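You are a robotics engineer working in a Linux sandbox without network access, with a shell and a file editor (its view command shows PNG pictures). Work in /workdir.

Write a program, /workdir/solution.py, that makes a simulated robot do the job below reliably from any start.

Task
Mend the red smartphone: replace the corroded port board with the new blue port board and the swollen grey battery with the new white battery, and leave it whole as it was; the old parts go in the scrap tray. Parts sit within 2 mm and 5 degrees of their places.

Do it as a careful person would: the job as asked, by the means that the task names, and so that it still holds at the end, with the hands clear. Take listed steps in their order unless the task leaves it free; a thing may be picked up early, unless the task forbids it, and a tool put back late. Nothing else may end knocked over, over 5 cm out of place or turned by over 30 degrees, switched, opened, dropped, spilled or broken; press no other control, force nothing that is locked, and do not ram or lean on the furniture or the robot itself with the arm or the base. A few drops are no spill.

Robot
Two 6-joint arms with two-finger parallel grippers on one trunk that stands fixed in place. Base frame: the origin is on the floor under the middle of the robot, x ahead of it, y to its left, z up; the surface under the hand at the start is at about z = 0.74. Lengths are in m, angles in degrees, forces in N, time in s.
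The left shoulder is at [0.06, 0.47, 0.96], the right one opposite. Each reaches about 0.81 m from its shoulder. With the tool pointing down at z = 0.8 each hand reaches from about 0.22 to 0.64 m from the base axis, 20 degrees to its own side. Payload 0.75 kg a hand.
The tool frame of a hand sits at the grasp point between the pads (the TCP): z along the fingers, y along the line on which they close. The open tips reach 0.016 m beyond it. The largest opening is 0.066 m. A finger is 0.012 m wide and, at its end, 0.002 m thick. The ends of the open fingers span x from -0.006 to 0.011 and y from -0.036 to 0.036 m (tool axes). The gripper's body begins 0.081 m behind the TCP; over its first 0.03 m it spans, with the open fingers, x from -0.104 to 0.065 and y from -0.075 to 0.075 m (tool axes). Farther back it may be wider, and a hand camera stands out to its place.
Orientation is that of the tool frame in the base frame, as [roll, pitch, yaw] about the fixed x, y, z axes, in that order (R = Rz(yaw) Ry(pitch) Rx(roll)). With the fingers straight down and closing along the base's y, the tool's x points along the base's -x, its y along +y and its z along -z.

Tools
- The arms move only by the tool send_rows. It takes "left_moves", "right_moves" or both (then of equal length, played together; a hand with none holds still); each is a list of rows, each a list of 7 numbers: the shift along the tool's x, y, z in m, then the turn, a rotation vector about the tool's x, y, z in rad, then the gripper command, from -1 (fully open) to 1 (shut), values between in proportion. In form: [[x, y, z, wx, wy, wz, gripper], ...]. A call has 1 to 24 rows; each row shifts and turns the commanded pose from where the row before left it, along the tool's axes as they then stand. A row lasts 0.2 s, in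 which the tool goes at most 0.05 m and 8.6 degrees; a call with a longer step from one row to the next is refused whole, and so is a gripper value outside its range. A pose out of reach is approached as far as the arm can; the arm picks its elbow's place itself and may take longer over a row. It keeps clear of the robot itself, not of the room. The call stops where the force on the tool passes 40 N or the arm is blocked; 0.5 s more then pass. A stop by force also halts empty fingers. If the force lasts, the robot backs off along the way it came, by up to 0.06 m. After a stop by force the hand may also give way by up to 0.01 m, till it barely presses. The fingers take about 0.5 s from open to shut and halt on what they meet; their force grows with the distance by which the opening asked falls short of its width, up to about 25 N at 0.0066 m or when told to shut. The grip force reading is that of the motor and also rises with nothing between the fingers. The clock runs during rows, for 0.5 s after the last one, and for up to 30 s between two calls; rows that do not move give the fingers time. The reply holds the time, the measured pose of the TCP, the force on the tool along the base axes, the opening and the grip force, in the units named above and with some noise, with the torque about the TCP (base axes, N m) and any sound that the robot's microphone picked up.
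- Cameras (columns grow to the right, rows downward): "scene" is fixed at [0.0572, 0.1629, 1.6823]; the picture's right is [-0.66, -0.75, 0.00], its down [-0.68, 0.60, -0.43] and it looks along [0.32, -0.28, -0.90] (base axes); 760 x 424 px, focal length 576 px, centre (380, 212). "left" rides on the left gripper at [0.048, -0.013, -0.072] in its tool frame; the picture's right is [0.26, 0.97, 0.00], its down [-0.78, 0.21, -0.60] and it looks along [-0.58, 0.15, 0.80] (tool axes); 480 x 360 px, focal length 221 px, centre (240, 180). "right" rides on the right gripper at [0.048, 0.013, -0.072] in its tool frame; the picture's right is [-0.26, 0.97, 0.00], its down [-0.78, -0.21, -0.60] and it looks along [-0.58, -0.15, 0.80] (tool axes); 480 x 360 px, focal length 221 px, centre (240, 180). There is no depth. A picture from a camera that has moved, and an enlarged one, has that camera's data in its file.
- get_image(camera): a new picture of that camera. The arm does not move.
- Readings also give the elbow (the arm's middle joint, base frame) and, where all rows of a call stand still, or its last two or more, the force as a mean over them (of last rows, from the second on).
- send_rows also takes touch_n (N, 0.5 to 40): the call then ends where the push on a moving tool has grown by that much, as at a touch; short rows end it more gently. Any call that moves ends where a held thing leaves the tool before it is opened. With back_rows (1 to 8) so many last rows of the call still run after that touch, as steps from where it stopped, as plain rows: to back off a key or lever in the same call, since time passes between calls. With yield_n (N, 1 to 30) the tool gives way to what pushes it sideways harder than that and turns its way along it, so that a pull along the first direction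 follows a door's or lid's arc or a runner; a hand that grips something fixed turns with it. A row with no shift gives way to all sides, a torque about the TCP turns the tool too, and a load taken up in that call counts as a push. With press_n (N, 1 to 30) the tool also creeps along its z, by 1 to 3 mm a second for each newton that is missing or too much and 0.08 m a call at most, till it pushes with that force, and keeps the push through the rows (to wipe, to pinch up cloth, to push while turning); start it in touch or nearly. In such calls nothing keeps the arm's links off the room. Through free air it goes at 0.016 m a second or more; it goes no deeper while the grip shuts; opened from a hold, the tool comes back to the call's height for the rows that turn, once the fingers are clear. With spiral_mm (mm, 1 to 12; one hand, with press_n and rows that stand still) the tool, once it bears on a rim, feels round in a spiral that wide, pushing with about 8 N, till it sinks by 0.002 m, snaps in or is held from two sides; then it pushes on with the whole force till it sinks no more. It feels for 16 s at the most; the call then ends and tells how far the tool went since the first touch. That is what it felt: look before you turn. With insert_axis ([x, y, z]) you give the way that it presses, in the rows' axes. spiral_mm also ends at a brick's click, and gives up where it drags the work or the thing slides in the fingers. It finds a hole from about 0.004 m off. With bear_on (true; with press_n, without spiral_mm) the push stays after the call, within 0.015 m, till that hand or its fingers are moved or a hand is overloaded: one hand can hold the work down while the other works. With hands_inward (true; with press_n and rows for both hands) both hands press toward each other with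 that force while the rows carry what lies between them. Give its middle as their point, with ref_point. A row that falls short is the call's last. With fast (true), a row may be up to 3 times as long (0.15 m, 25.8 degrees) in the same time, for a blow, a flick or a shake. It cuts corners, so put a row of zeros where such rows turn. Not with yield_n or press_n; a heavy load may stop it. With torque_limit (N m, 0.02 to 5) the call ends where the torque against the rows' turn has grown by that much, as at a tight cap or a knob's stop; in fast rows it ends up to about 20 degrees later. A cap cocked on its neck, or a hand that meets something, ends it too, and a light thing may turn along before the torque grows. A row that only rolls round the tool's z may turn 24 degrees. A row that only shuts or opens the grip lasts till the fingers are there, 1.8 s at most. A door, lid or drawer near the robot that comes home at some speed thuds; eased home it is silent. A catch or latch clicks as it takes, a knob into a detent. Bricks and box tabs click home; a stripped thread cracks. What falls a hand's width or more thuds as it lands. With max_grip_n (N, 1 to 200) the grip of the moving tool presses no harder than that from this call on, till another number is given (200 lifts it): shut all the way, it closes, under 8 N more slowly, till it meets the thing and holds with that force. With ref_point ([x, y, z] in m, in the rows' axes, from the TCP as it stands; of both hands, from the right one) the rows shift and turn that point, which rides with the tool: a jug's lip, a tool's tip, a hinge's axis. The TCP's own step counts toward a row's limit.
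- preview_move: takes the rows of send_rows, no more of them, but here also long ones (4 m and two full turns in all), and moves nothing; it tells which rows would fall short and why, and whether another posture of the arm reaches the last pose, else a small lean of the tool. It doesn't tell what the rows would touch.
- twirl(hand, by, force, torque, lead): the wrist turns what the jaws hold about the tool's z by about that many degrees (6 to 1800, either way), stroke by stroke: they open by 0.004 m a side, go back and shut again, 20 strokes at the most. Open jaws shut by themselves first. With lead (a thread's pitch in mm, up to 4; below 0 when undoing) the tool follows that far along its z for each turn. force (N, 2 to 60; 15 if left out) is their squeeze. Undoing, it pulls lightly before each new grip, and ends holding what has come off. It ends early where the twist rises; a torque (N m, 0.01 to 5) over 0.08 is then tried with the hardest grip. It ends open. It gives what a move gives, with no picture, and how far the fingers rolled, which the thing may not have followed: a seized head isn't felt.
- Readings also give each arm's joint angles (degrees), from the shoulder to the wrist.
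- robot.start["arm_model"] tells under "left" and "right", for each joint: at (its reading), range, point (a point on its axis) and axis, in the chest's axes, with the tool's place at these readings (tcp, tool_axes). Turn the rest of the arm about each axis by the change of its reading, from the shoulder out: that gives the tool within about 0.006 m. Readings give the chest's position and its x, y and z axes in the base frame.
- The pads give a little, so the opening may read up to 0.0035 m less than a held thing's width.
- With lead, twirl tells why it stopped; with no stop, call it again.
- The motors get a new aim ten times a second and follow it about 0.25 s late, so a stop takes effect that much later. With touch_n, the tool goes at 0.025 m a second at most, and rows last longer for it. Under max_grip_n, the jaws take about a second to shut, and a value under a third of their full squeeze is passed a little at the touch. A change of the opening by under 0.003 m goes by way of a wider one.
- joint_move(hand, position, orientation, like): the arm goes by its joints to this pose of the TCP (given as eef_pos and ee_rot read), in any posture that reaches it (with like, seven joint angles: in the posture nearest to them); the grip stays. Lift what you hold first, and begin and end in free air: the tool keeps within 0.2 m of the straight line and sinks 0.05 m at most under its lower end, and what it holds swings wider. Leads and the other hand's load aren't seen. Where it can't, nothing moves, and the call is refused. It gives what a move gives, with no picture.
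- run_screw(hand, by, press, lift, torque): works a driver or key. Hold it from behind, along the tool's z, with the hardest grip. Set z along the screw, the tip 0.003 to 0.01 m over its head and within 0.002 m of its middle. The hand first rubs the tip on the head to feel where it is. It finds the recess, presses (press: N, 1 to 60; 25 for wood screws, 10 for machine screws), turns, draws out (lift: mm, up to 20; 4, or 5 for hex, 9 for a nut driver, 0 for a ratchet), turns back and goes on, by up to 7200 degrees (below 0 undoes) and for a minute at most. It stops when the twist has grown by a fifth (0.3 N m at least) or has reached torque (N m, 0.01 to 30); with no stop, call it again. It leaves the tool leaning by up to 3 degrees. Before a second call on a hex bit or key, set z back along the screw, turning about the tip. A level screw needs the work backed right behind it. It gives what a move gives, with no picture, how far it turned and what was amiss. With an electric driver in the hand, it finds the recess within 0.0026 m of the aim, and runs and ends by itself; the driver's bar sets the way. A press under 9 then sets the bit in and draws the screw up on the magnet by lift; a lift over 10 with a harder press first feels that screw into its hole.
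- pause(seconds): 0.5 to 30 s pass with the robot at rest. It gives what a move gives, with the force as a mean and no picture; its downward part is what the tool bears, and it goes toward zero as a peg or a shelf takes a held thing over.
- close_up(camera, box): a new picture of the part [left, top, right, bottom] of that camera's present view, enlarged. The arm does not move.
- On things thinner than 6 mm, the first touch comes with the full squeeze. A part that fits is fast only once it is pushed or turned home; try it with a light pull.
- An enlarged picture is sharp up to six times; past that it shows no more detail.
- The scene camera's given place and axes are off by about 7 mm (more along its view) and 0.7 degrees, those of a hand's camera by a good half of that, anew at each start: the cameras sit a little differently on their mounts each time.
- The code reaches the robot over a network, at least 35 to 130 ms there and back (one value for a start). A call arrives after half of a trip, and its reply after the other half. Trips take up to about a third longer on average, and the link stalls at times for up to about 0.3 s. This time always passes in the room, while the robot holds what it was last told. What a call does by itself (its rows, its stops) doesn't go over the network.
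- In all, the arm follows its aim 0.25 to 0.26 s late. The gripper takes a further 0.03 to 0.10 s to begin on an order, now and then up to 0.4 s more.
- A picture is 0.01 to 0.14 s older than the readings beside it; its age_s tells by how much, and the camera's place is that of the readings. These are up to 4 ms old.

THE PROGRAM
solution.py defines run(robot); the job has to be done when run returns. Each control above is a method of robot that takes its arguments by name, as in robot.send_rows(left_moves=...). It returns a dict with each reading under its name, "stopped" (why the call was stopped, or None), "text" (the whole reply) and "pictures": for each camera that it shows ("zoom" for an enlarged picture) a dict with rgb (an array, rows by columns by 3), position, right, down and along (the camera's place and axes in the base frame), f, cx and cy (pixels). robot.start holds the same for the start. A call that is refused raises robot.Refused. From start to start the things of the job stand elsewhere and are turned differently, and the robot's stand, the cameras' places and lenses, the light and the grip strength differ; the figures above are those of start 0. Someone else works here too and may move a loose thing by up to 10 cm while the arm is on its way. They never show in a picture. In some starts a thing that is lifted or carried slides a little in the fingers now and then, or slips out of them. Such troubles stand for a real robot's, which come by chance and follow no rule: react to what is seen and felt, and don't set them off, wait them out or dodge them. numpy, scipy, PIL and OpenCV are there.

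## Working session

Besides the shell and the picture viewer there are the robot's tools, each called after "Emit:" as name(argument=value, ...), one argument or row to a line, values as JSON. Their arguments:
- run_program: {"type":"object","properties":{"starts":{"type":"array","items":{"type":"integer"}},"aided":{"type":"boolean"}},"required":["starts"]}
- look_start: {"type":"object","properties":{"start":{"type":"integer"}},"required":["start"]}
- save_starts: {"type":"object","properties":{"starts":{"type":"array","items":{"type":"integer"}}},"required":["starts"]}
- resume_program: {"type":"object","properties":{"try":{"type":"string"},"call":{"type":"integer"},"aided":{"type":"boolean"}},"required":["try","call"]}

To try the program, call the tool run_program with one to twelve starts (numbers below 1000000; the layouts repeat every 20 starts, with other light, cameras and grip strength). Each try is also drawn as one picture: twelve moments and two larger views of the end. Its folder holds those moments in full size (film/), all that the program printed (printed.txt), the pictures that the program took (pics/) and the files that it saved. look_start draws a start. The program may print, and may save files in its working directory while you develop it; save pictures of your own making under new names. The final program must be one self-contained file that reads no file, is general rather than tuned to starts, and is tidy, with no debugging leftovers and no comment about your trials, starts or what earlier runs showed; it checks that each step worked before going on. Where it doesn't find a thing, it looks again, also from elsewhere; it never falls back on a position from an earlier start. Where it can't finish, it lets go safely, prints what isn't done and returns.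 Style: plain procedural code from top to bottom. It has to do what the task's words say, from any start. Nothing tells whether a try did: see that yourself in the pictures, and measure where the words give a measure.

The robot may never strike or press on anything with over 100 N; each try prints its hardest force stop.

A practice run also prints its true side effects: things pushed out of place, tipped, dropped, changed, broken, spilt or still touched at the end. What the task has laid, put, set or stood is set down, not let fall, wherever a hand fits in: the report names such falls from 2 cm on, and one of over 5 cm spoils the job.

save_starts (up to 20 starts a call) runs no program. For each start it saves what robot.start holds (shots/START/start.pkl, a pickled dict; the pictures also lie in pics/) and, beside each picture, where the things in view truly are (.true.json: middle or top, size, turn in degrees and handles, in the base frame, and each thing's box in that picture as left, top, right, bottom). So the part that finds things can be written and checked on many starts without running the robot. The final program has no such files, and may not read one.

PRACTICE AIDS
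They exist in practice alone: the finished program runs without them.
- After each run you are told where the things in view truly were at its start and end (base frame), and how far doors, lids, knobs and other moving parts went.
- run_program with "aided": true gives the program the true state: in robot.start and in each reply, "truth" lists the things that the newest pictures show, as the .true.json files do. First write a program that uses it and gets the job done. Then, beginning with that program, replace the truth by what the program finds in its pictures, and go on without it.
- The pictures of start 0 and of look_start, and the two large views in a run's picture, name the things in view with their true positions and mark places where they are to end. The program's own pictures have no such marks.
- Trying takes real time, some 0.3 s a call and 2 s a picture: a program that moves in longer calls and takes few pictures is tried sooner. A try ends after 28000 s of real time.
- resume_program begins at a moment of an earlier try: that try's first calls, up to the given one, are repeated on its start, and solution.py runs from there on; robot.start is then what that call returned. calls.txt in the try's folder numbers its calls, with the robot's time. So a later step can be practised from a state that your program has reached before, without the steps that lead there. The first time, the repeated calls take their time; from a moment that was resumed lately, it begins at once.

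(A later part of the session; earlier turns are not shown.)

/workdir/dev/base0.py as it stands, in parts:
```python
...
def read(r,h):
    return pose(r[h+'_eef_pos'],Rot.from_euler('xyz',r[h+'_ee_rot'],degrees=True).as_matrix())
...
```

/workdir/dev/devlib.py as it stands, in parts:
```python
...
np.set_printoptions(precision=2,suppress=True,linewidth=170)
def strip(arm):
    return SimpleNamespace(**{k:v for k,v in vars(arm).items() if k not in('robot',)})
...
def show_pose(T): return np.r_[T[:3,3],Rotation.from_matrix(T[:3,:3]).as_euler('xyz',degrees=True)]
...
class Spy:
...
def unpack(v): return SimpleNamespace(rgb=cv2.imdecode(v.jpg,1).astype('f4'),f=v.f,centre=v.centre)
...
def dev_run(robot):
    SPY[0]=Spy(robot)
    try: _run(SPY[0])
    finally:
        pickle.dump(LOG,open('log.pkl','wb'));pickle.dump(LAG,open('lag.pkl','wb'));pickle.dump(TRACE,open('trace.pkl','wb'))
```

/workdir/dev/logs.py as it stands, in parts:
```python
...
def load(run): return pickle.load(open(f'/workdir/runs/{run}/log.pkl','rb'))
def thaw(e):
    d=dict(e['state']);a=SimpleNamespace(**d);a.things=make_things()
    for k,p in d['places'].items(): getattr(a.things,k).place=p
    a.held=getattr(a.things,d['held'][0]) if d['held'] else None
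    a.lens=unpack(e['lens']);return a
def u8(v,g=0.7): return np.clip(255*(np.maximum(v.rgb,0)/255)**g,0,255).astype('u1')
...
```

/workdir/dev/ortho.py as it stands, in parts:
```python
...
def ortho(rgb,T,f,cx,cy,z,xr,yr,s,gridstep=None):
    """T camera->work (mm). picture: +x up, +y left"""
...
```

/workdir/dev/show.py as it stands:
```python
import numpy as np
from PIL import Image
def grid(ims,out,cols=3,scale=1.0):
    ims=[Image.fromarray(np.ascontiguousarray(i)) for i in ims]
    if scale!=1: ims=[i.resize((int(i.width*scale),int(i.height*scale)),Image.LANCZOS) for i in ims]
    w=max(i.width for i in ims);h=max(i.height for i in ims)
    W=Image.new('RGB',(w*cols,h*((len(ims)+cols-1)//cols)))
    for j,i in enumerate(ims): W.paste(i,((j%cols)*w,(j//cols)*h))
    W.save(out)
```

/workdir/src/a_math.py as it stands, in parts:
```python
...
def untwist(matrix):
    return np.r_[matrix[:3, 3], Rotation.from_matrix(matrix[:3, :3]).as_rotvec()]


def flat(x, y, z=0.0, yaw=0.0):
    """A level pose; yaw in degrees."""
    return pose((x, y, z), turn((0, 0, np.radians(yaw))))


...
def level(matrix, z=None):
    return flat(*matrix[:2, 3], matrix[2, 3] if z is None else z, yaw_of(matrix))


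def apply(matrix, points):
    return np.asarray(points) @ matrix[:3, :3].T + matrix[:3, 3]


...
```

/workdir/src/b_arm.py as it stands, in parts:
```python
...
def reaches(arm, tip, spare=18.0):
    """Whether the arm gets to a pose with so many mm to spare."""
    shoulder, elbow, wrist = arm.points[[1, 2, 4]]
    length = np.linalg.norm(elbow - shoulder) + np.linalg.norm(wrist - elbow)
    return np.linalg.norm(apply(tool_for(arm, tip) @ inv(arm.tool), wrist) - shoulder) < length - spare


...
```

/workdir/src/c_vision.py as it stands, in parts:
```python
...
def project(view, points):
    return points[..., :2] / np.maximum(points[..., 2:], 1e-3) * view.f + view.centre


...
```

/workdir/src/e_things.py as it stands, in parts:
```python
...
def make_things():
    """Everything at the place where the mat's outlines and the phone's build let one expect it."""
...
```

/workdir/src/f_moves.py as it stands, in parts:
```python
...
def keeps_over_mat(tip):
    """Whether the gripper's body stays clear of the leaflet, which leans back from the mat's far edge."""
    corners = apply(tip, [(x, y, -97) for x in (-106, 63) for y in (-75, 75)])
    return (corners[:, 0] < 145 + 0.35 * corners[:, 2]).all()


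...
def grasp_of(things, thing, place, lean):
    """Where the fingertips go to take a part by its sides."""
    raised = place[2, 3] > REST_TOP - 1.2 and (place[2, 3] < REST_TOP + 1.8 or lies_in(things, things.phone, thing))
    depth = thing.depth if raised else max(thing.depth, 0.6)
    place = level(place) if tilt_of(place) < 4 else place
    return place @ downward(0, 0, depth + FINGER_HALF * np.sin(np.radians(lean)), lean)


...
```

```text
truly, at the end (base frame, m): red back cover middle [0.413, -0.1, 0.776], turned -90.0 degrees; corroded port board middle [0.417, 0.115, 0.753], turned -90.0 degrees; swollen grey battery middle [0.462, 0.115, 0.754], turned -90.0 degrees; scrap tray top [0.448, 0.115, 0.752], turned -90.0 degrees; clamped phone middle [0.413, -0.1, 0.764], turned -90.0 degrees; blue work board middle [0.413, -0.1, 0.747], turned -90.0 degrees; scrap tray middle [0.448, 0.115, 0.757], turned -90.0 degrees
 m143 c326 new battery HELD True 90 0.93 [  54.73 -125.94   20.76   -0.04   -0.11    0.07]
  picked c326 right lean 0 [-0.75  0.19 -1.07] 49.0
   m146 c332 phone  True 110 0.77 [0.06 0.05 0.13 0.09 0.08 0.32]
   m147 c333 phone  True 111 0.9 [ 0.43  0.03 -0.01  0.04  0.27  0.23]
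   m149 c335 phone  True 126 0.89 [ 0.28 -0.02 -0.03 -0.02  0.28  0.26]
   m150 c336 new battery HELD True 91 0.94 [-4.96 -0.87 35.21 -0.22  0.77 -0.04]
  w c336 [-0.52 -0.83 10.61 -0.2   0.48 -0.3 ]
   m152 c341 phone  True 115 0.97 [ 0.11 -0.05  0.06 -0.03  0.12  0.34]
   m153 c342 new battery HELD True 86 0.89 [-4.16  0.07 25.16 -0.19  0.18  0.12]
  w c342 [ 0.58  0.13  0.49 -0.16  0.06 -0.22]
  bear c343 -3
   m155 c344 phone  True 116 0.93 [-0.16 -0.01  0.21  0.11 -0.03  0.43]
   m156 c345 new battery HELD True 87 0.9 [-4.09  0.19 25.1  -0.15  0.2   0.1 ]
  w c345 [ 0.99  0.28  0.28 -0.26  0.23 -0.33]
   m158 c349 phone  True 99 0.97 [ 0.52 -0.1  -0.19 -0.01  0.4   0.17]
   m159 c350 new battery  True 105 0.92 [-4.28  0.15 25.17 -0.17  0.21  0.13]
=> c350 True [-0.07  0.26  0.73 -0.16 -0.19 -0.04]
== c350 back cover in the phone
   l160 c352 right True 157 0.9 jump [ 1.   -0.07 -0.16] tip [ -19.05 -235.39   45.05]
   m161 c353 back cover  True 143 0.99 [  -0.88 -235.4     0.05    0.23   -0.19    0.02]
   m164 c359 back cover  True 123 0.99 [  -0.47 -235.41    0.14   -0.03    0.09   -0.02]
   m166 c368 back cover HELD True 107 0.97 [  -2.   -236.62   14.78   -0.29    0.84   -0.06]
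  picked c368 right lean 0 [-1.44  0.25  1.55] 58.6
   m169 c374 phone  True 29 1.0 [ 0.51 -0.09  0.    0.    0.    0.09]
   m171 c377 phone  True 30 1.0 [ 0.51 -0.04  0.    0.   -0.    0.12]
   m172 c377 back cover HELD True 106 0.95 [-0.03 -0.72 30.64  0.7  -0.07  0.8 ]
  w c377 [-0.54 -0.67  7.34  0.69 -0.07  0.68]
  !c384 ['heard: snap']
   m174 c386 phone  True 77 0.99 [ 0.55 -0.11 -0.19  0.01  0.35  0.22]
   m175 c386 back cover HELD True 106 0.95 [-0.1  -0.03 23.29 -0.05  0.11  0.12]
  w c386 [-0.79  0.09  0.18 -0.06 -0.24 -0.1 ]
  bear c387 -3
   m177 c389 phone  True 78 1.0 [ 0.72 -0.13 -0.2   0.01  0.42  0.18]
   m178 c389 back cover HELD True 107 0.96 [ 0.06 -0.04 23.3   0.    0.2   0.1 ]
  w c389 [-0.84  0.09  0.2  -0.01 -0.21 -0.08]
   m180 c393 phone  True 112 0.98 [ 0.21 -0.04 -0.25  0.08  0.41  0.24]
   m181 c394 back cover  True 118 0.95 [ 0.6   0.02 23.14 -0.62  0.21  0.14]
=> c394 True [ 0.23  0.09  0.09 -0.7  -0.19 -0.09]
the phone is mended and the old parts are in the scrap tray

start 30: the program ran to its end; ended at 390 s after 423 calls; force stops 0; side effects: none; picture: runs/016_start30/film.png
truly, at the start (base frame, m): new blue port board middle [0.308, -0.225, 0.756], turned -90.0 degrees; new white battery middle [0.418, -0.225, 0.757], turned -90.0 degrees; red back cover middle [0.363, -0.1, 0.776], turned -90.0 degrees; scrap tray top [0.398, 0.115, 0.752], turned -90.0 degrees; scrap tray middle [0.398, 0.115, 0.757], turned -90.0 degrees; clamped phone middle [0.363, -0.1, 0.764], turned -90.0 degrees; blue work board middle [0.363, -0.1, 0.747], turned -90.0 degrees; repair leaflet middle [0.656, -0.081, 0.873], turned -79.0 degrees
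truly, at the end (base frame, m): red back cover middle [0.363, -0.1, 0.776], turned -90.0 degrees; corroded port board middle [0.367, 0.118, 0.753], turned -91.0 degrees; swollen grey battery middle [0.412, 0.117, 0.754], turned -90.0 degrees; scrap tray top [0.398, 0.119, 0.752], turned -90.0 degrees; clamped phone middle [0.363, -0.1, 0.764], turned -90.0 degrees; scrap tray middle [0.398, 0.119, 0.757], turned -90.0 degrees; blue work board middle [0.363, -0.1, 0.747], turned -90.0 degrees
ery  True 107 0.94 [-5.    0.47 25.21 -0.15  0.13  0.08]
=> c352 True [-0.41  0.28  0.67 -0.12 -0.09  0.06]
== c352 back cover in the phone
   m153 c355 back cover  True 142 0.99 [  -0.52 -234.93    0.26   -0.     -0.19    0.43]
   m156 c361 back cover  True 121 0.99 [  -0.43 -234.92    0.36    0.01   -0.07    0.43]
   m158 c370 back cover HELD True 107 0.99 [   0.01 -235.72   15.6    -0.23   -0.04    0.33]
  picked c370 right lean 0 [-1.02  0.14  0.93] 58.8
   m161 c376 phone  True 33 1.0 [ 0.21  0.24  0.01  0.    0.01 -0.1 ]
   m163 c379 phone  True 32 1.0 [ 0.21  0.3   0.01  0.   -0.   -0.06]
   m164 c380 back cover HELD True 106 0.98 [ 0.99  0.86 36.46  0.46  0.06  0.09]
  w c380 [ 0.78  0.55 13.15  0.46  0.06  0.15]
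   m166 c389 phone  True 76 1.0 [ 0.57  0.23 -0.16  0.02  0.35  0.06]
   m167 c389 back cover HELD True 103 0.96 [ 0.25  0.7  24.1   0.25 -0.04 -0.01]
  w c389 [-0.47  0.48  0.96  0.23 -0.39 -0.06]
  bear c390 -3
   m169 c392 phone  True 75 1.0 [ 0.69  0.22 -0.19  0.01  0.29  0.06]
   m170 c392 back cover HELD True 100 0.93 [ 0.06  0.26 23.33 -0.03  0.07 -0.05]
  w c392 [-0.74  0.05  0.22 -0.04 -0.22 -0.11]
  bear c393 -5
   m172 c395 phone  True 74 1.0 [ 0.63  0.23 -0.12  0.    0.32  0.  ]
   m173 c395 back cover HELD True 102 0.95 [ 0.17  0.32 23.3   0.    0.14 -0.03]
  w c395 [-0.59  0.09  0.12  0.   -0.18 -0.04]
  bear c396 -8
   m175 c398 phone  True 74 1.0 [ 0.64  0.19 -0.15  0.    0.29 -0.06]
   m176 c398 back cover HELD True 101 0.94 [ 0.16  0.27 23.29 -0.18  0.08 -0.1 ]
  w c398 [-0.6   0.08  0.13 -0.18 -0.21 -0.04]
  bear c399 -12
  !c400 ['heard: pop']
   m178 c402 phone  True 30 1.0 [ 0.63  0.06 -0.01 -0.    0.   -0.11]
   m179 c403 back cover HELD True 106 0.98 [ 0.15 -0.59 32.57  0.06  0.69  0.05]
  w c403 [-0.49 -0.65  9.28  0.06  0.68  0.16]
  !c411 ['heard: snap']
   m181 c413 phone  True 74 1.0 [ 0.89  0.41  0.23  0.01  0.27 -0.  ]
   m182 c413 back cover HELD True 101 0.94 [ 0.09  0.47 23.83  0.1  -0.08 -0.12]
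  w c413 [-0.91  0.06  0.3   0.09 -0.35 -0.12]
  bear c414 -3
   m184 c416 phone  True 75 1.0 [ 0.79  0.2  -0.16 -0.    0.33  0.01]
   m185 c416 back cover HELD True 103 0.96 [-0.02  0.23 23.38  0.04 -0.   -0.11]
  w c416 [-0.94  0.03  0.23  0.04 -0.33 -0.12]
   m187 c420 phone  True 107 0.97 [ 0.25  0.21 -0.18  0.04  0.34  0.  ]
   m188 c421 back cover  True 118 0.97 [ 0.35  0.21 23.28 -0.85  0.07 -0.15]
=> c421 True [-0.04  0.03  0.16 -0.89 -0.27 -0.14]
the phone is mended and the old parts are in the scrap tray

start 32: the program ran to its end; ended at 52 s after 56 calls; force stops 0; side effects: none; picture: runs/016_start32/film.png
truly, at the start (base frame, m): new blue port board middle [0.358, -0.175, 0.756], turned -90.0 degrees; new white battery middle [0.468, -0.175, 0.757], turned -90.0 degrees; red back cover middle [0.413, -0.05, 0.776], turned -90.0 degrees; scrap tray top [0.448, 0.165, 0.752], turned -90.0 degrees; clamped phone middle [0.413, -0.05, 0.764], turned -90.0 degrees; scrap tray middle [0.448, 0.165, 0.757], turned -90.0 degrees; blue work board middle [0.413, -0.05, 0.747], turned -90.0 degrees; repair leaflet middle [0.667, -0.014, 0.873], turned -90.0 degrees
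truly, at the end (base frame, m): new blue port board middle [0.358, -0.175, 0.756], turned -90.0 degrees; new white battery middle [0.468, -0.175, 0.757], turned -90.0 degrees; black speaker bar middle [0.366, -0.05, 0.778], turned -90.0 degrees; red back cover middle [0.412, -0.285, 0.753], turned -90.0 degrees; corroded port board middle [0.366, -0.05, 0.774], turned -90.0 degrees; swollen grey battery middle [0.408, -0.05, 0.775], turned -90.0 degrees; scrap tray top [0.448, 0.165, 0.752], turned -90.0 degrees; scrap tray middle [0.448, 0.165, 0.757], turned -90.0 degrees; clamped phone middle [0.413, -0.05, 0.764], turned -90.0 degrees; blue work board middle [0.413, -0.05, 0.747], turned -90.0 degrees
   m0 c5 back cover  True 126 0.99 [13.73 -0.   28.13 -0.42  0.42  0.17]
   l1 c7 right True 413 0.84 jump [-1.06 -0.39 -4.99] tip [-71.47  -2.6  165.31]
   l3 c11 right True 381 0.92 jump [ 1.03  1.4  -0.73] tip [ -90.12 -121.46  130.99]
   l4 c13 right True 293 0.95 jump [-3.08 -0.12 -0.29] tip [ -33.44 -149.67  107.63]
== c18 back cover aside
   l6 c20 right True 183 0.99 jump [-0.94  0.18  1.08] tip [-24.24  -1.57  46.28]
   m7 c20 phone  True 126 1.0 [ 0.49  0.24 -0.27 -0.12  0.3  -0.02]
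   m8 c21 back cover  True 138 0.96 [ 0.1   0.27 23.37  0.12  0.24 -0.07]
   m11 c27 phone  True 96 0.96 [ 0.71  0.24 -0.12  0.01  0.36 -0.02]
   m12 c28 back cover  True 122 0.98 [ 0.58  0.27 23.24  0.04  0.37 -0.08]
  !c32 ['heard: pop']
   m14 c35 back cover HELD True 98 0.9 [-0.87 -0.48 39.13  0.32  0.75  0.04]
  picked c35 right lean 0 [0.91 0.12 1.42] 58.7
   l15 c37 right False 31 0.56 jump [0. 0. 0.] tip [   0.22 -236.98   43.09]
   l16 c39 right True 81 1.0 jump [ 1.58 -0.32 -0.92] tip [   4.23 -235.92    6.27]
   m17 c39 back cover HELD True 109 1.0 [   3.9  -236.08    4.79   -0.53   -0.57    0.16]
   m19 c45 back cover  True 123 1.0 [  -0.46 -234.7     0.1    -0.18    0.01    0.11]
=> c45 True [-0.46  0.3   0.1  -0.18  0.01  0.11]
== c45 swollen battery in the tray
trouble with the swollen battery: no arm gets to the swollen battery
== c47 swollen battery in the tray
trouble with the swollen battery: no arm gets to the swollen battery
== c48 swollen battery in the tray
trouble with the swollen battery: no arm gets to the swollen battery
== c49 swollen battery in the tray
trouble with the swollen battery: no arm gets to the swollen battery
== c50 swollen battery in the tray
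trouble with the swollen battery: no arm gets to the swollen battery
== c51 swollen battery in the tray
trouble with the swollen battery: no arm gets to the swollen battery
== c52 swollen battery in the tray
trouble with the swollen battery: no arm gets to the swollen battery
== c53 swollen battery in the tray
trouble with the swollen battery: no arm gets to the swollen battery
not done: the swollen battery is not in the tray
not done: the speaker bar is not aside
not done: the corroded port board is not in the tray
not done: the new port board is not in the phone
not done: the speaker bar is not in the phone
not done: the new battery is not in the phone
not done: the back cover is not in the phone
```

```bash
cd /workdir; python3 - <<'E'
p='/workdir/dev/devlib.py'
s=open(p).read()
s=s.replace("def strip(arm):","""import builtins
DEBUG=[None]
def print(*a):
    if DEBUG[0] is None: return builtins.print(*a)
    builtins.print(*a,file=DEBUG[0],flush=True)
    if not str(a[0]).startswith((' ','=')): builtins.print(*a)
def strip(arm):""")
s=s.replace("    SPY[0]=Spy(robot)\n","    SPY[0]=Spy(robot);DEBUG[0]=open('debug.txt','w')\n")
open(p,'w').write(s)
E
for d in runs/016_*; do echo "$d: $(grep -E 'trouble|search|stopped|thud|=> c[0-9]+ False' $d/printed.txt | cut -c1-110 | uniq | head -7 | tr '\n' '|')"; done; grep -v "^   m.*phone" runs/016_start25/printed.txt | sed -n 12,42p | cut -c1-130;  grep -B8 -A3 "left the tool" runs/016_start25/printed.txt | tail -14| cut -c1-130
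cd dev; python3 - <<'E'
from logs import *
L=load('016_start32');a=thaw(L[-1]);t=a.things;print(show_pose(t.old_battery.place))
for pl in (t.old_battery.place,flat(*RELAY_SPOT)):
    print([(reaches(a,g),keeps_over_mat(g)) for g in [grasp_of(t,t.old_battery,level(pl),l) for l in (0,8,16,24)]])
E
```

```text
runs/016_start2: 
runs/016_start20: trouble with the back cover: the back cover is no longer where it was|the back cover is not where it was; searching|
runs/016_start21: 
runs/016_start23: 
runs/016_start24: 
runs/016_start25:   !c97 ['stopped in row 5 (left hand): the held thing left the tool; the commanded pose is now the measured on|trouble with the swollen battery: stopped in row 5 (left hand): the held thing left the tool; the commanded po|the swollen battery is not where it was; searching|  !c271 ['stopped in row 7 (right hand): the held thing left the tool; the commanded pose is now the measured |trouble with the new battery: stopped in row 7 (right hand): the held thing left the tool; the commanded pose |the new battery is not where it was; searching|trouble with the new battery: the fingers did not get down beside the new battery|
runs/016_start26: => c78 False [ -39.82 -117.99   -4.15    0.08    0.08   -0.  ]|=> c192 False [   7.37 -116.05   -3.88   -0.06    1.25    0.4 ]|the back cover is not where it was; searching|
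runs/016_start27: 
runs/016_start28: 
runs/016_start29: => c82 False [ -38.25 -117.09   -3.87    0.08    0.02    0.17]|=> c188 False [   4.69 -117.4    -3.9     0.15    1.02   -0.02]|
runs/016_start30: => c86 False [ -39.51 -116.63   -3.92    0.13   -0.09   -0.15]|=> c196 False [   4.54 -117.08   -3.78    0.41    1.14    0.11]|
runs/016_start32: trouble with the swollen battery: no arm gets to the swollen battery|
   m14 c38 back cover HELD True 106 0.99 [ 0.39  0.02 38.93  0.22  0.05  0.25]
  picked c38 right lean 0 [-0.4   0.21  2.13] 58.8
   l15 c40 right True 31 0.91 jump [ 1.03  0.05 -1.78] tip [   1.14 -234.48   41.69]
   m17 c42 back cover HELD True 106 1.0 [   0.96 -234.06    7.62   -0.22   -0.2     0.16]
   m19 c48 back cover  True 121 1.0 [   0.8  -234.05    0.03   -0.22    0.11    0.1 ]
=> c48 True [ 0.8   0.95  0.03 -0.22  0.11  0.1 ]
== c48 swollen battery in the tray
   l20 c52 left True 263 0.85 jump [-13.52   9.38  12.23] tip [-84.66  41.67 181.82]
   l21 c54 left True 211 0.96 jump [-1.07  0.29  1.56] tip [-90.84 120.52 131.09]
   l22 c56 left True 99 0.88 jump [ 0.47  0.81 -1.33] tip [-30.9  151.91 107.42]
   l24 c63 left True 149 0.9 jump [-1.51  0.62 -1.91] tip [-16.77  19.13  44.71]
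   m26 c65 swollen battery  True 84 0.87 [-5.04 -0.11 24.65  0.11  0.14  0.23]
   m30 c72 swollen battery  True 98 0.86 [-5.05 -0.26 24.83  0.33  0.06  0.31]
   m32 c86 swollen battery HELD True 86 0.89 [-5.05 -0.12 38.54  0.22  0.16  0.12]
  picked c86 left lean 12 [ 0.21 -0.2   1.18] 48.8
   l33 c89 left False 21 1.0 jump [0. 0. 0.] tip [ 20.73 214.65  43.88]
   m34 c90 scrap tray  True 104 1.0 [ 35.01 216.53  -1.21   0.32   0.48   0.09]
   l35 c92 left False 12 1.0 jump [0. 0. 0.] tip [ 48.95 217.47  42.83]
   l36 c94 left False 16 1.0 jump [0. 0. 0.] tip [ 49.98 216.45  13.05]
   m37 c95 swollen battery HELD True 52 0.52 [ 50.39 216.92   8.66   1.06  -1.07   1.09]
  !c97 ['stopped in row 5 (left hand): the held thing left the tool; the commanded pose is now the measured one']
trouble with the swollen battery: stopped in row 5 (left hand): the held thing left the tool; the commanded pose is now the measur
== c100 swollen battery in the tray
   l38 c102 left False 22 1.0 jump [0. 0. 0.] tip [ 50.75 214.73  44.92]
   m39 c103 swollen battery  False 32 0.28 [ 49.22 209.12   1.39  -1.1   -3.4   -0.42]
   l40 c104 left False 22 1.0 jump [0. 0. 0.] tip [ 50.75 214.73  44.92]
   m41 c105 swollen battery  False 34 0.3 [ 49.62 208.97  -0.15  -0.17  -7.21  -0.05]
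the swollen battery is not where it was; searching
   l42 c107 left True 56 0.97 jump [ 2.33 -0.76 -0.42] tip [ 25.2  214.26 109.35]
   m43 c108 swollen battery  True 101 0.89 [ 50.76 190.34   2.31   0.1   -0.28   0.2 ]
   m44 c109 swollen battery  True 102 0.89 [  46.5   190.31    2.23    0.03    0.24 -179.82]
--
   m115 c251 phone  True 263 1.0 [ 0.1  -0.13  0.07 -0.26  0.28  0.16]
   m116 c252 speaker bar  True 94 0.78 [-47.38  -0.23  28.03   1.78   0.3    0.3 ]
=> c252 True [-0.22 -0.1   0.12  2.03  0.02  0.13]
== c252 new battery in the phone
   m118 c255 new battery  True 102 0.89 [  55.26 -124.81    6.51    0.23    0.08    0.05]
   m120 c259 new battery  True 102 0.89 [  55.27 -124.85    6.63    0.26    0.1     0.1 ]
   m122 c269 new battery HELD True 87 0.88 [  55.13 -125.13   18.35    0.89    0.76    0.43]
  picked c269 right lean 0 [-0.61  0.26  2.25] 48.7
  !c271 ['stopped in row 7 (right hand): the held thing left the tool; the commanded pose is now the measured one']
trouble with the new battery: stopped in row 7 (right hand): the held thing left the tool; the commanded pose is now the measured 
== c274 new battery in the phone
   m124 c277 new battery  False 21 0.38 [ 12.07 -49.22  -0.34   0.17  -0.11  -0.15]
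   m126 c279 new battery  False 24 0.44 [ 12.02 -48.72   0.56  -4.36   0.54  -0.33]
[-4.04  0.23 24.51  0.01  0.36 -0.02]
[(np.True_, np.True_), (np.True_, np.True_), (np.True_, np.True_), (np.True_, np.True_)]
[(np.False_, np.True_), (np.False_, np.True_), (np.False_, np.True_), (np.False_, np.True_)]
```

```bash
cd /workdir/dev; cat > slides.py <<'E'
from logs import *
import glob
for d in sorted(glob.glob(f'/workdir/runs/{sys.argv[1]}_*')):
    run=d.split('/')[-1]
    try: L=load(run)
    except Exception: continue
    for i,e in enumerate(L):
        if e['kind']=='measure' and e['state']['held']==[e['thing']]:
            s=e['state'];tip=e['T']@s['tip']
            m=untwist(inv(tip@s['grip'])@e['pose'])*[1,1,1,57,57,57]
            if not e['ok'] or abs(m[2])>1.1 or abs(m[0])>1.8 or np.abs(m[3:]).max()>2.5: print(run,i,e['n'],e['thing'],e['ok'],e['good'],round(e['share'],2),m,'z',round(tip[2,3]),'w',round(s['width'],1))
E
python3 slides.py 016; python3 logs.py 016_start25:37,43r,122,133,131r,86r,118r,60r; cat ortho.py
```

```text
016_start21 17 53 cover True 111 1.0 [ 0.06  0.1  -4.47  0.46 -0.13 -0.07] z 10 w 59.2
016_start21 59 152 old_board True 103 0.79 [-1.01  0.11 -1.12 -0.36 -0.33 -0.63] z 40 w 50.8
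016_start21 72 189 new_board True 114 0.88 [-0.16 -0.09 -2.09  0.29  0.67 -0.13] z 22 w 51.1
016_start21 81 210 new_board True 99 0.93 [-0.   -0.01  0.41 -0.3   3.01 -0.26] z 26 w 51.1
016_start23 49 119 speaker True 114 0.95 [-0.05 -0.02 -1.48 -0.27  0.01 -0.14] z 16 w 51.1
016_start23 93 221 new_board True 100 0.9 [ 0.02 -0.01 -0.08 -0.53  2.72 -0.26] z 25 w 50.8
016_start25 37 95 old_battery True 52 0.52 [ 0.6   0.29 -3.22  1.26 -0.82  0.91] z 13 w 48.7
016_start25 122 269 new_battery True 87 0.88 [-0.31 -0.25 -3.06  0.51  0.69  0.25] z 21 w 48.7
016_start28 17 43 cover True 60 0.53 [-5.04 -1.33 -0.61  0.18  1.49  0.71] z 10 w 58.6
016_start28 31 94 old_battery True 84 0.86 [-0.72  0.21 -1.11 -0.04  0.17 -0.03] z 41 w 48.9
016_start28 81 216 new_board True 111 0.85 [ 0.06 -0.01  0.02  0.08 -2.91  0.  ] z 29 w 50.9
016_start28 99 248 speaker True 101 0.84 [ 0.05 -0.03 -1.16 -0.7  -0.17  0.16] z 37 w 50.5
016_start28 157 391 cover True 87 0.81 [-1.62 -0.42 -2.01  0.38  1.59  0.52] z 29 w 58.6
016_start28 160 395 cover True 82 0.75 [ 2.05  0.02 -0.57 -0.26  0.99  0.05] z 29 w 58.6
016_start28 166 402 cover True 107 0.98 [-0.49  0.41 -1.78  0.13 -0.75 -0.44] z 38 w 58.6
016_start29 172 377 cover True 106 0.95 [-0.92  0.19 -3.95  0.72 -0.03  0.4 ] z 36 w 58.6
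import numpy as np, cv2
def ortho(rgb,T,f,cx,cy,z,xr,yr,s,gridstep=None):
    """T camera->work (mm). picture: +x up, +y left"""
    X,Y=np.meshgrid(np.arange(xr[1],xr[0],-1/s),np.arange(yr[1],yr[0],-1/s),indexing='ij')
    P=(np.stack([X,Y,np.full_like(X,z)],-1)-T[:3,3])@T[:3,:3]
    u=f*P[...,0]/P[...,2]+cx-.5; v=f*P[...,1]/P[...,2]+cy-.5
    o=cv2.remap(rgb,u.astype('f4'),v.astype('f4'),cv2.INTER_CUBIC)
    if gridstep:
        for x in np.arange(np.ceil(xr[0]/gridstep)*gridstep,xr[1],gridstep):
            r=int(round((xr[1]-x)*s)); o[r:r+1,::4]=(255,255,0); cv2.putText(o,f'{x:g}',(0,r-2),0,0.4,(255,255,0),1)
        for y in np.arange(np.ceil(yr[0]/gridstep)*gridstep,yr[1],gridstep):
            c=int(round((yr[1]-y)*s)); o[::4,c:c+1]=(255,255,0); cv2.putText(o,f'{y:g}',(c+2,10),0,0.4,(255,255,0),1)
    return o
```

View /workdir/pics/a.png

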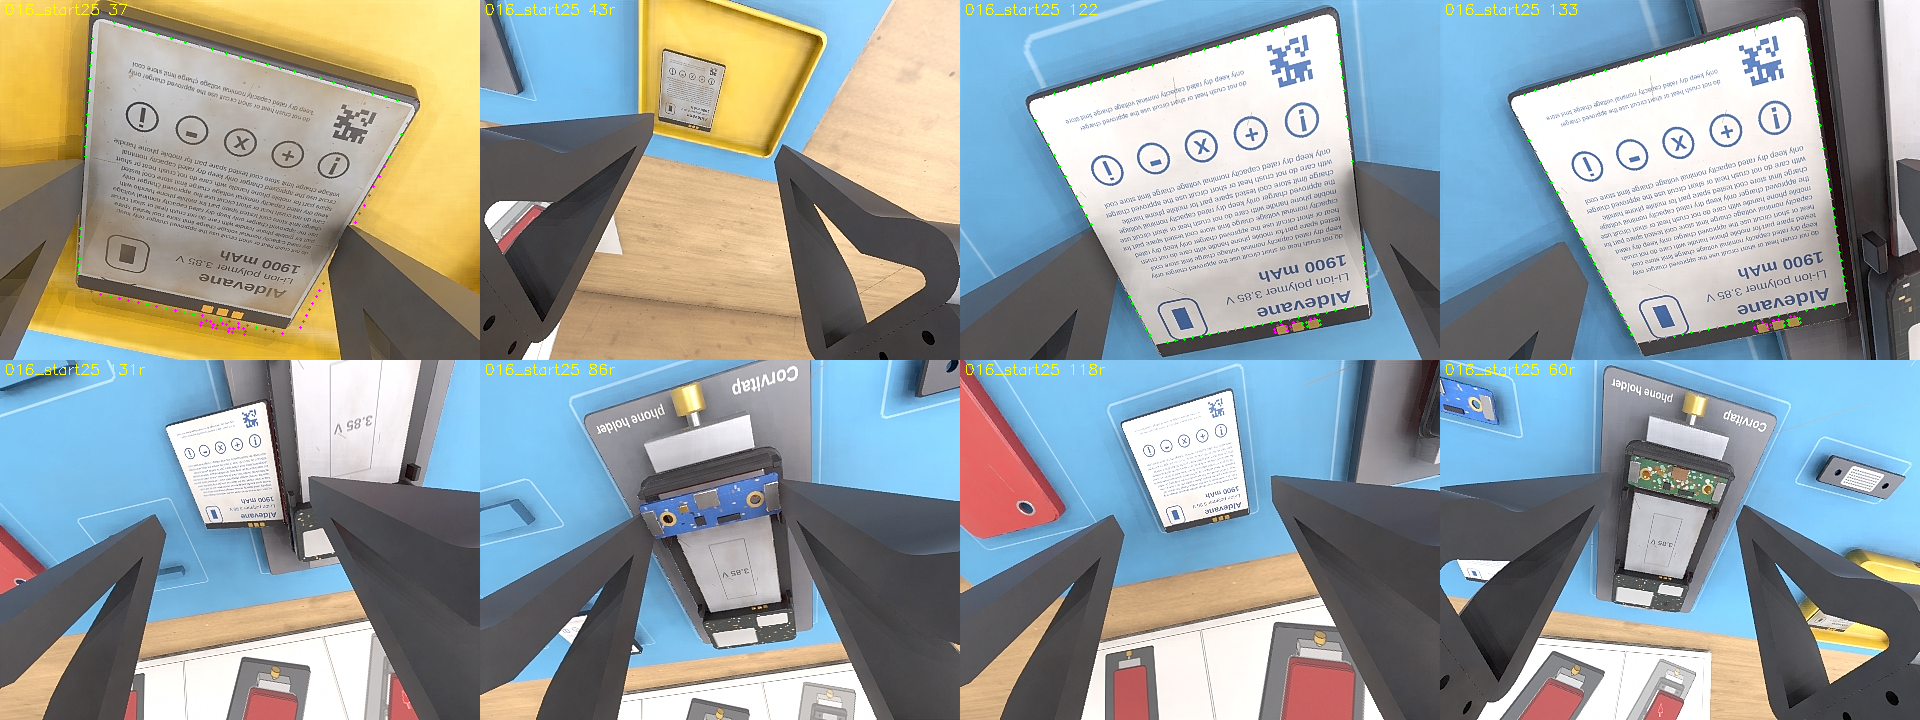

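```bash
cd /workdir/dev; python3 - <<'E'
from logs import *
T=make_things()
for run,i in [('016_start21',17),('016_start21',59),('016_start21',72),('016_start23',49),('016_start25',37),('016_start25',122),('016_start28',17),('016_start28',31),('016_start28',99),('016_start28',157),('016_start29',172),('015_start2',45)]:
    L=load(run);e=L[i];s=e['state'];h=getattr(T,e['thing']).height
    a=inv(s['grip'])[:3,3];b=(inv(e['pose'])@e['T']@s['tip'])[:3,3]
    nxt=[(x['n'],(inv(x['pose'])@x['T']@x['state']['tip'])[2,3].round(1),round(x['state']['width'],1)) for x in L[i+1:i+12] if x['kind']=='measure' and x['state']['held']==[x['thing']]==[e['thing']]]
    print(run,e['n'],e['thing'],'overlap %.1f -> %.1f'%(h-a[2],h-b[2]),'x %.1f -> %.1f'%(a[0],b[0]),'w %.1f'%s['width'],[(n,float(z),w) for n,z,w in nxt[:3]])
for run,c0,c1 in [('016_start25',264,274),('016_start25',91,99)]:
    for t in pickle.load(open(f'/workdir/runs/{run}/trace.pkl','rb')):
        if c0<=t[0]<=c1: print(t[0],t[2][:3],round(t[3],1),t[4])
E
python3 - <<'E'
import sys;sys.path.insert(0,'/workdir/dev')
from logs import *
from ortho import ortho
ims=[]
L=load('016_start24')
def best(x,y,n0,n1):
    c=[e for e in L if n0<e['n']<n1 and not e['state']['held']]
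    sc=lambda e:np.linalg.norm(project(unpack(e['lens']),apply(inv(e['T']),[[x,y,3]]))[0]-(240,110))+.3*e['T'][2,3]
    return min(c,key=sc)
for x,y,n0,n1 in [(55,-125,280,400),(-55,-125,220,400),(-70,110,0,100)]:
    e=best(x,y,n0,n1);v=unpack(e['lens'])
    ims.append(ortho(u8(v,1),e['T'],v.f,v.centre[0]+.5,v.centre[1]+.5,6.6,(x-45,x+45),(y-45,y+45),6,10))
cv2.imwrite('/workdir/pics/a.png',np.hstack(ims)[...,::-1])
E
```

```text
016_start21 53 cover overlap 8.1 -> 3.6 x 0.6 -> 0.6 w 59.2 []
016_start21 152 old_board overlap 3.5 -> 2.4 x -1.0 -> 0.0 w 50.8 [(160, 0.6, 50.8)]
016_start21 189 new_board overlap 3.7 -> 1.6 x 0.4 -> 0.5 w 51.1 [(197, 1.2, 51.1), (210, 0.9, 51.1)]
016_start23 119 speaker overlap 2.9 -> 1.4 x 0.3 -> 0.4 w 51.1 []
016_start25 95 old_battery overlap 3.8 -> 0.6 x 0.2 -> -0.3 w 48.7 []
016_start25 269 new_battery overlap 5.8 -> 2.8 x -0.9 -> -0.6 w 48.7 []
016_start28 43 cover overlap 8.2 -> 7.4 x 1.2 -> 6.2 w 58.6 []
016_start28 94 old_battery overlap 5.4 -> 4.2 x 0.1 -> 0.8 w 48.9 [(102, 0.8, 48.9)]
016_start28 248 speaker overlap 3.2 -> 2.0 x -0.2 -> -0.3 w 50.5 [(262, 1.0, 50.5), (265, 1.1, 50.5)]
016_start28 391 cover overlap 8.9 -> 6.9 x -0.3 -> 1.3 w 58.6 [(395, 3.5, 58.6), (398, 3.5, 58.6), (402, 5.3, 58.6)]
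016_start29 377 cover overlap 8.2 -> 4.3 x -1.4 -> -0.5 w 58.6 [(386, 5.4, 58.6), (389, 5.4, 58.6)]
015_start2 111 speaker overlap 2.0 -> 0.8 x 0.0 -> -0.3 w 50.4 []
264 [  54.37 -125.06    5.83] 60.9 [-0.9  0.2  3.5]
265 [  55.3  -124.3     5.65] 48.7 [-1.5 -0.2  3.6]
266 [  55.47 -124.1    12.88] 48.7 [ 1.5  2.2 -4.6]
267 [  54.49 -124.63   20.62] 48.7 [ 0.9  1.  -5.4]
270 [  54.15 -125.2    41.6 ] 48.7 [ 0.4  0.6 -5.4]
271 [ 15.31 -43.87  36.05] 0.0 [ 8.1  8.5 -3.1]
272 [ 15.32 -44.39  36.24] 59.2 [ 5.7  7.2 -4.5]
273 [ 18.22 -39.24  60.25] 59.2 [ 0.5  0.4 -4.1]
274 [ 17.6  -40.75  56.92] 59.2 [-4.2 -5.4  1.8]
91 [ 48.95 217.47  42.83] 48.7 [-6.9  5.8  1.3]
93 [ 49.98 216.45  13.05] 48.7 [ 0.6 -0.6  2. ]
96 [ 48.4  216.46  12.35] 48.7 [ 0.9 -1.3 -2.2]
97 [ 50.56 214.71   9.46] 0.1 [ 2.  -0.5  0.9]
98 [ 49.83 217.09   9.37] 59.1 [-0.7  1.7  0.4]
99 [ 52.91 213.92  51.48] 59.1 [-0.3  0.8 -6.2]
```

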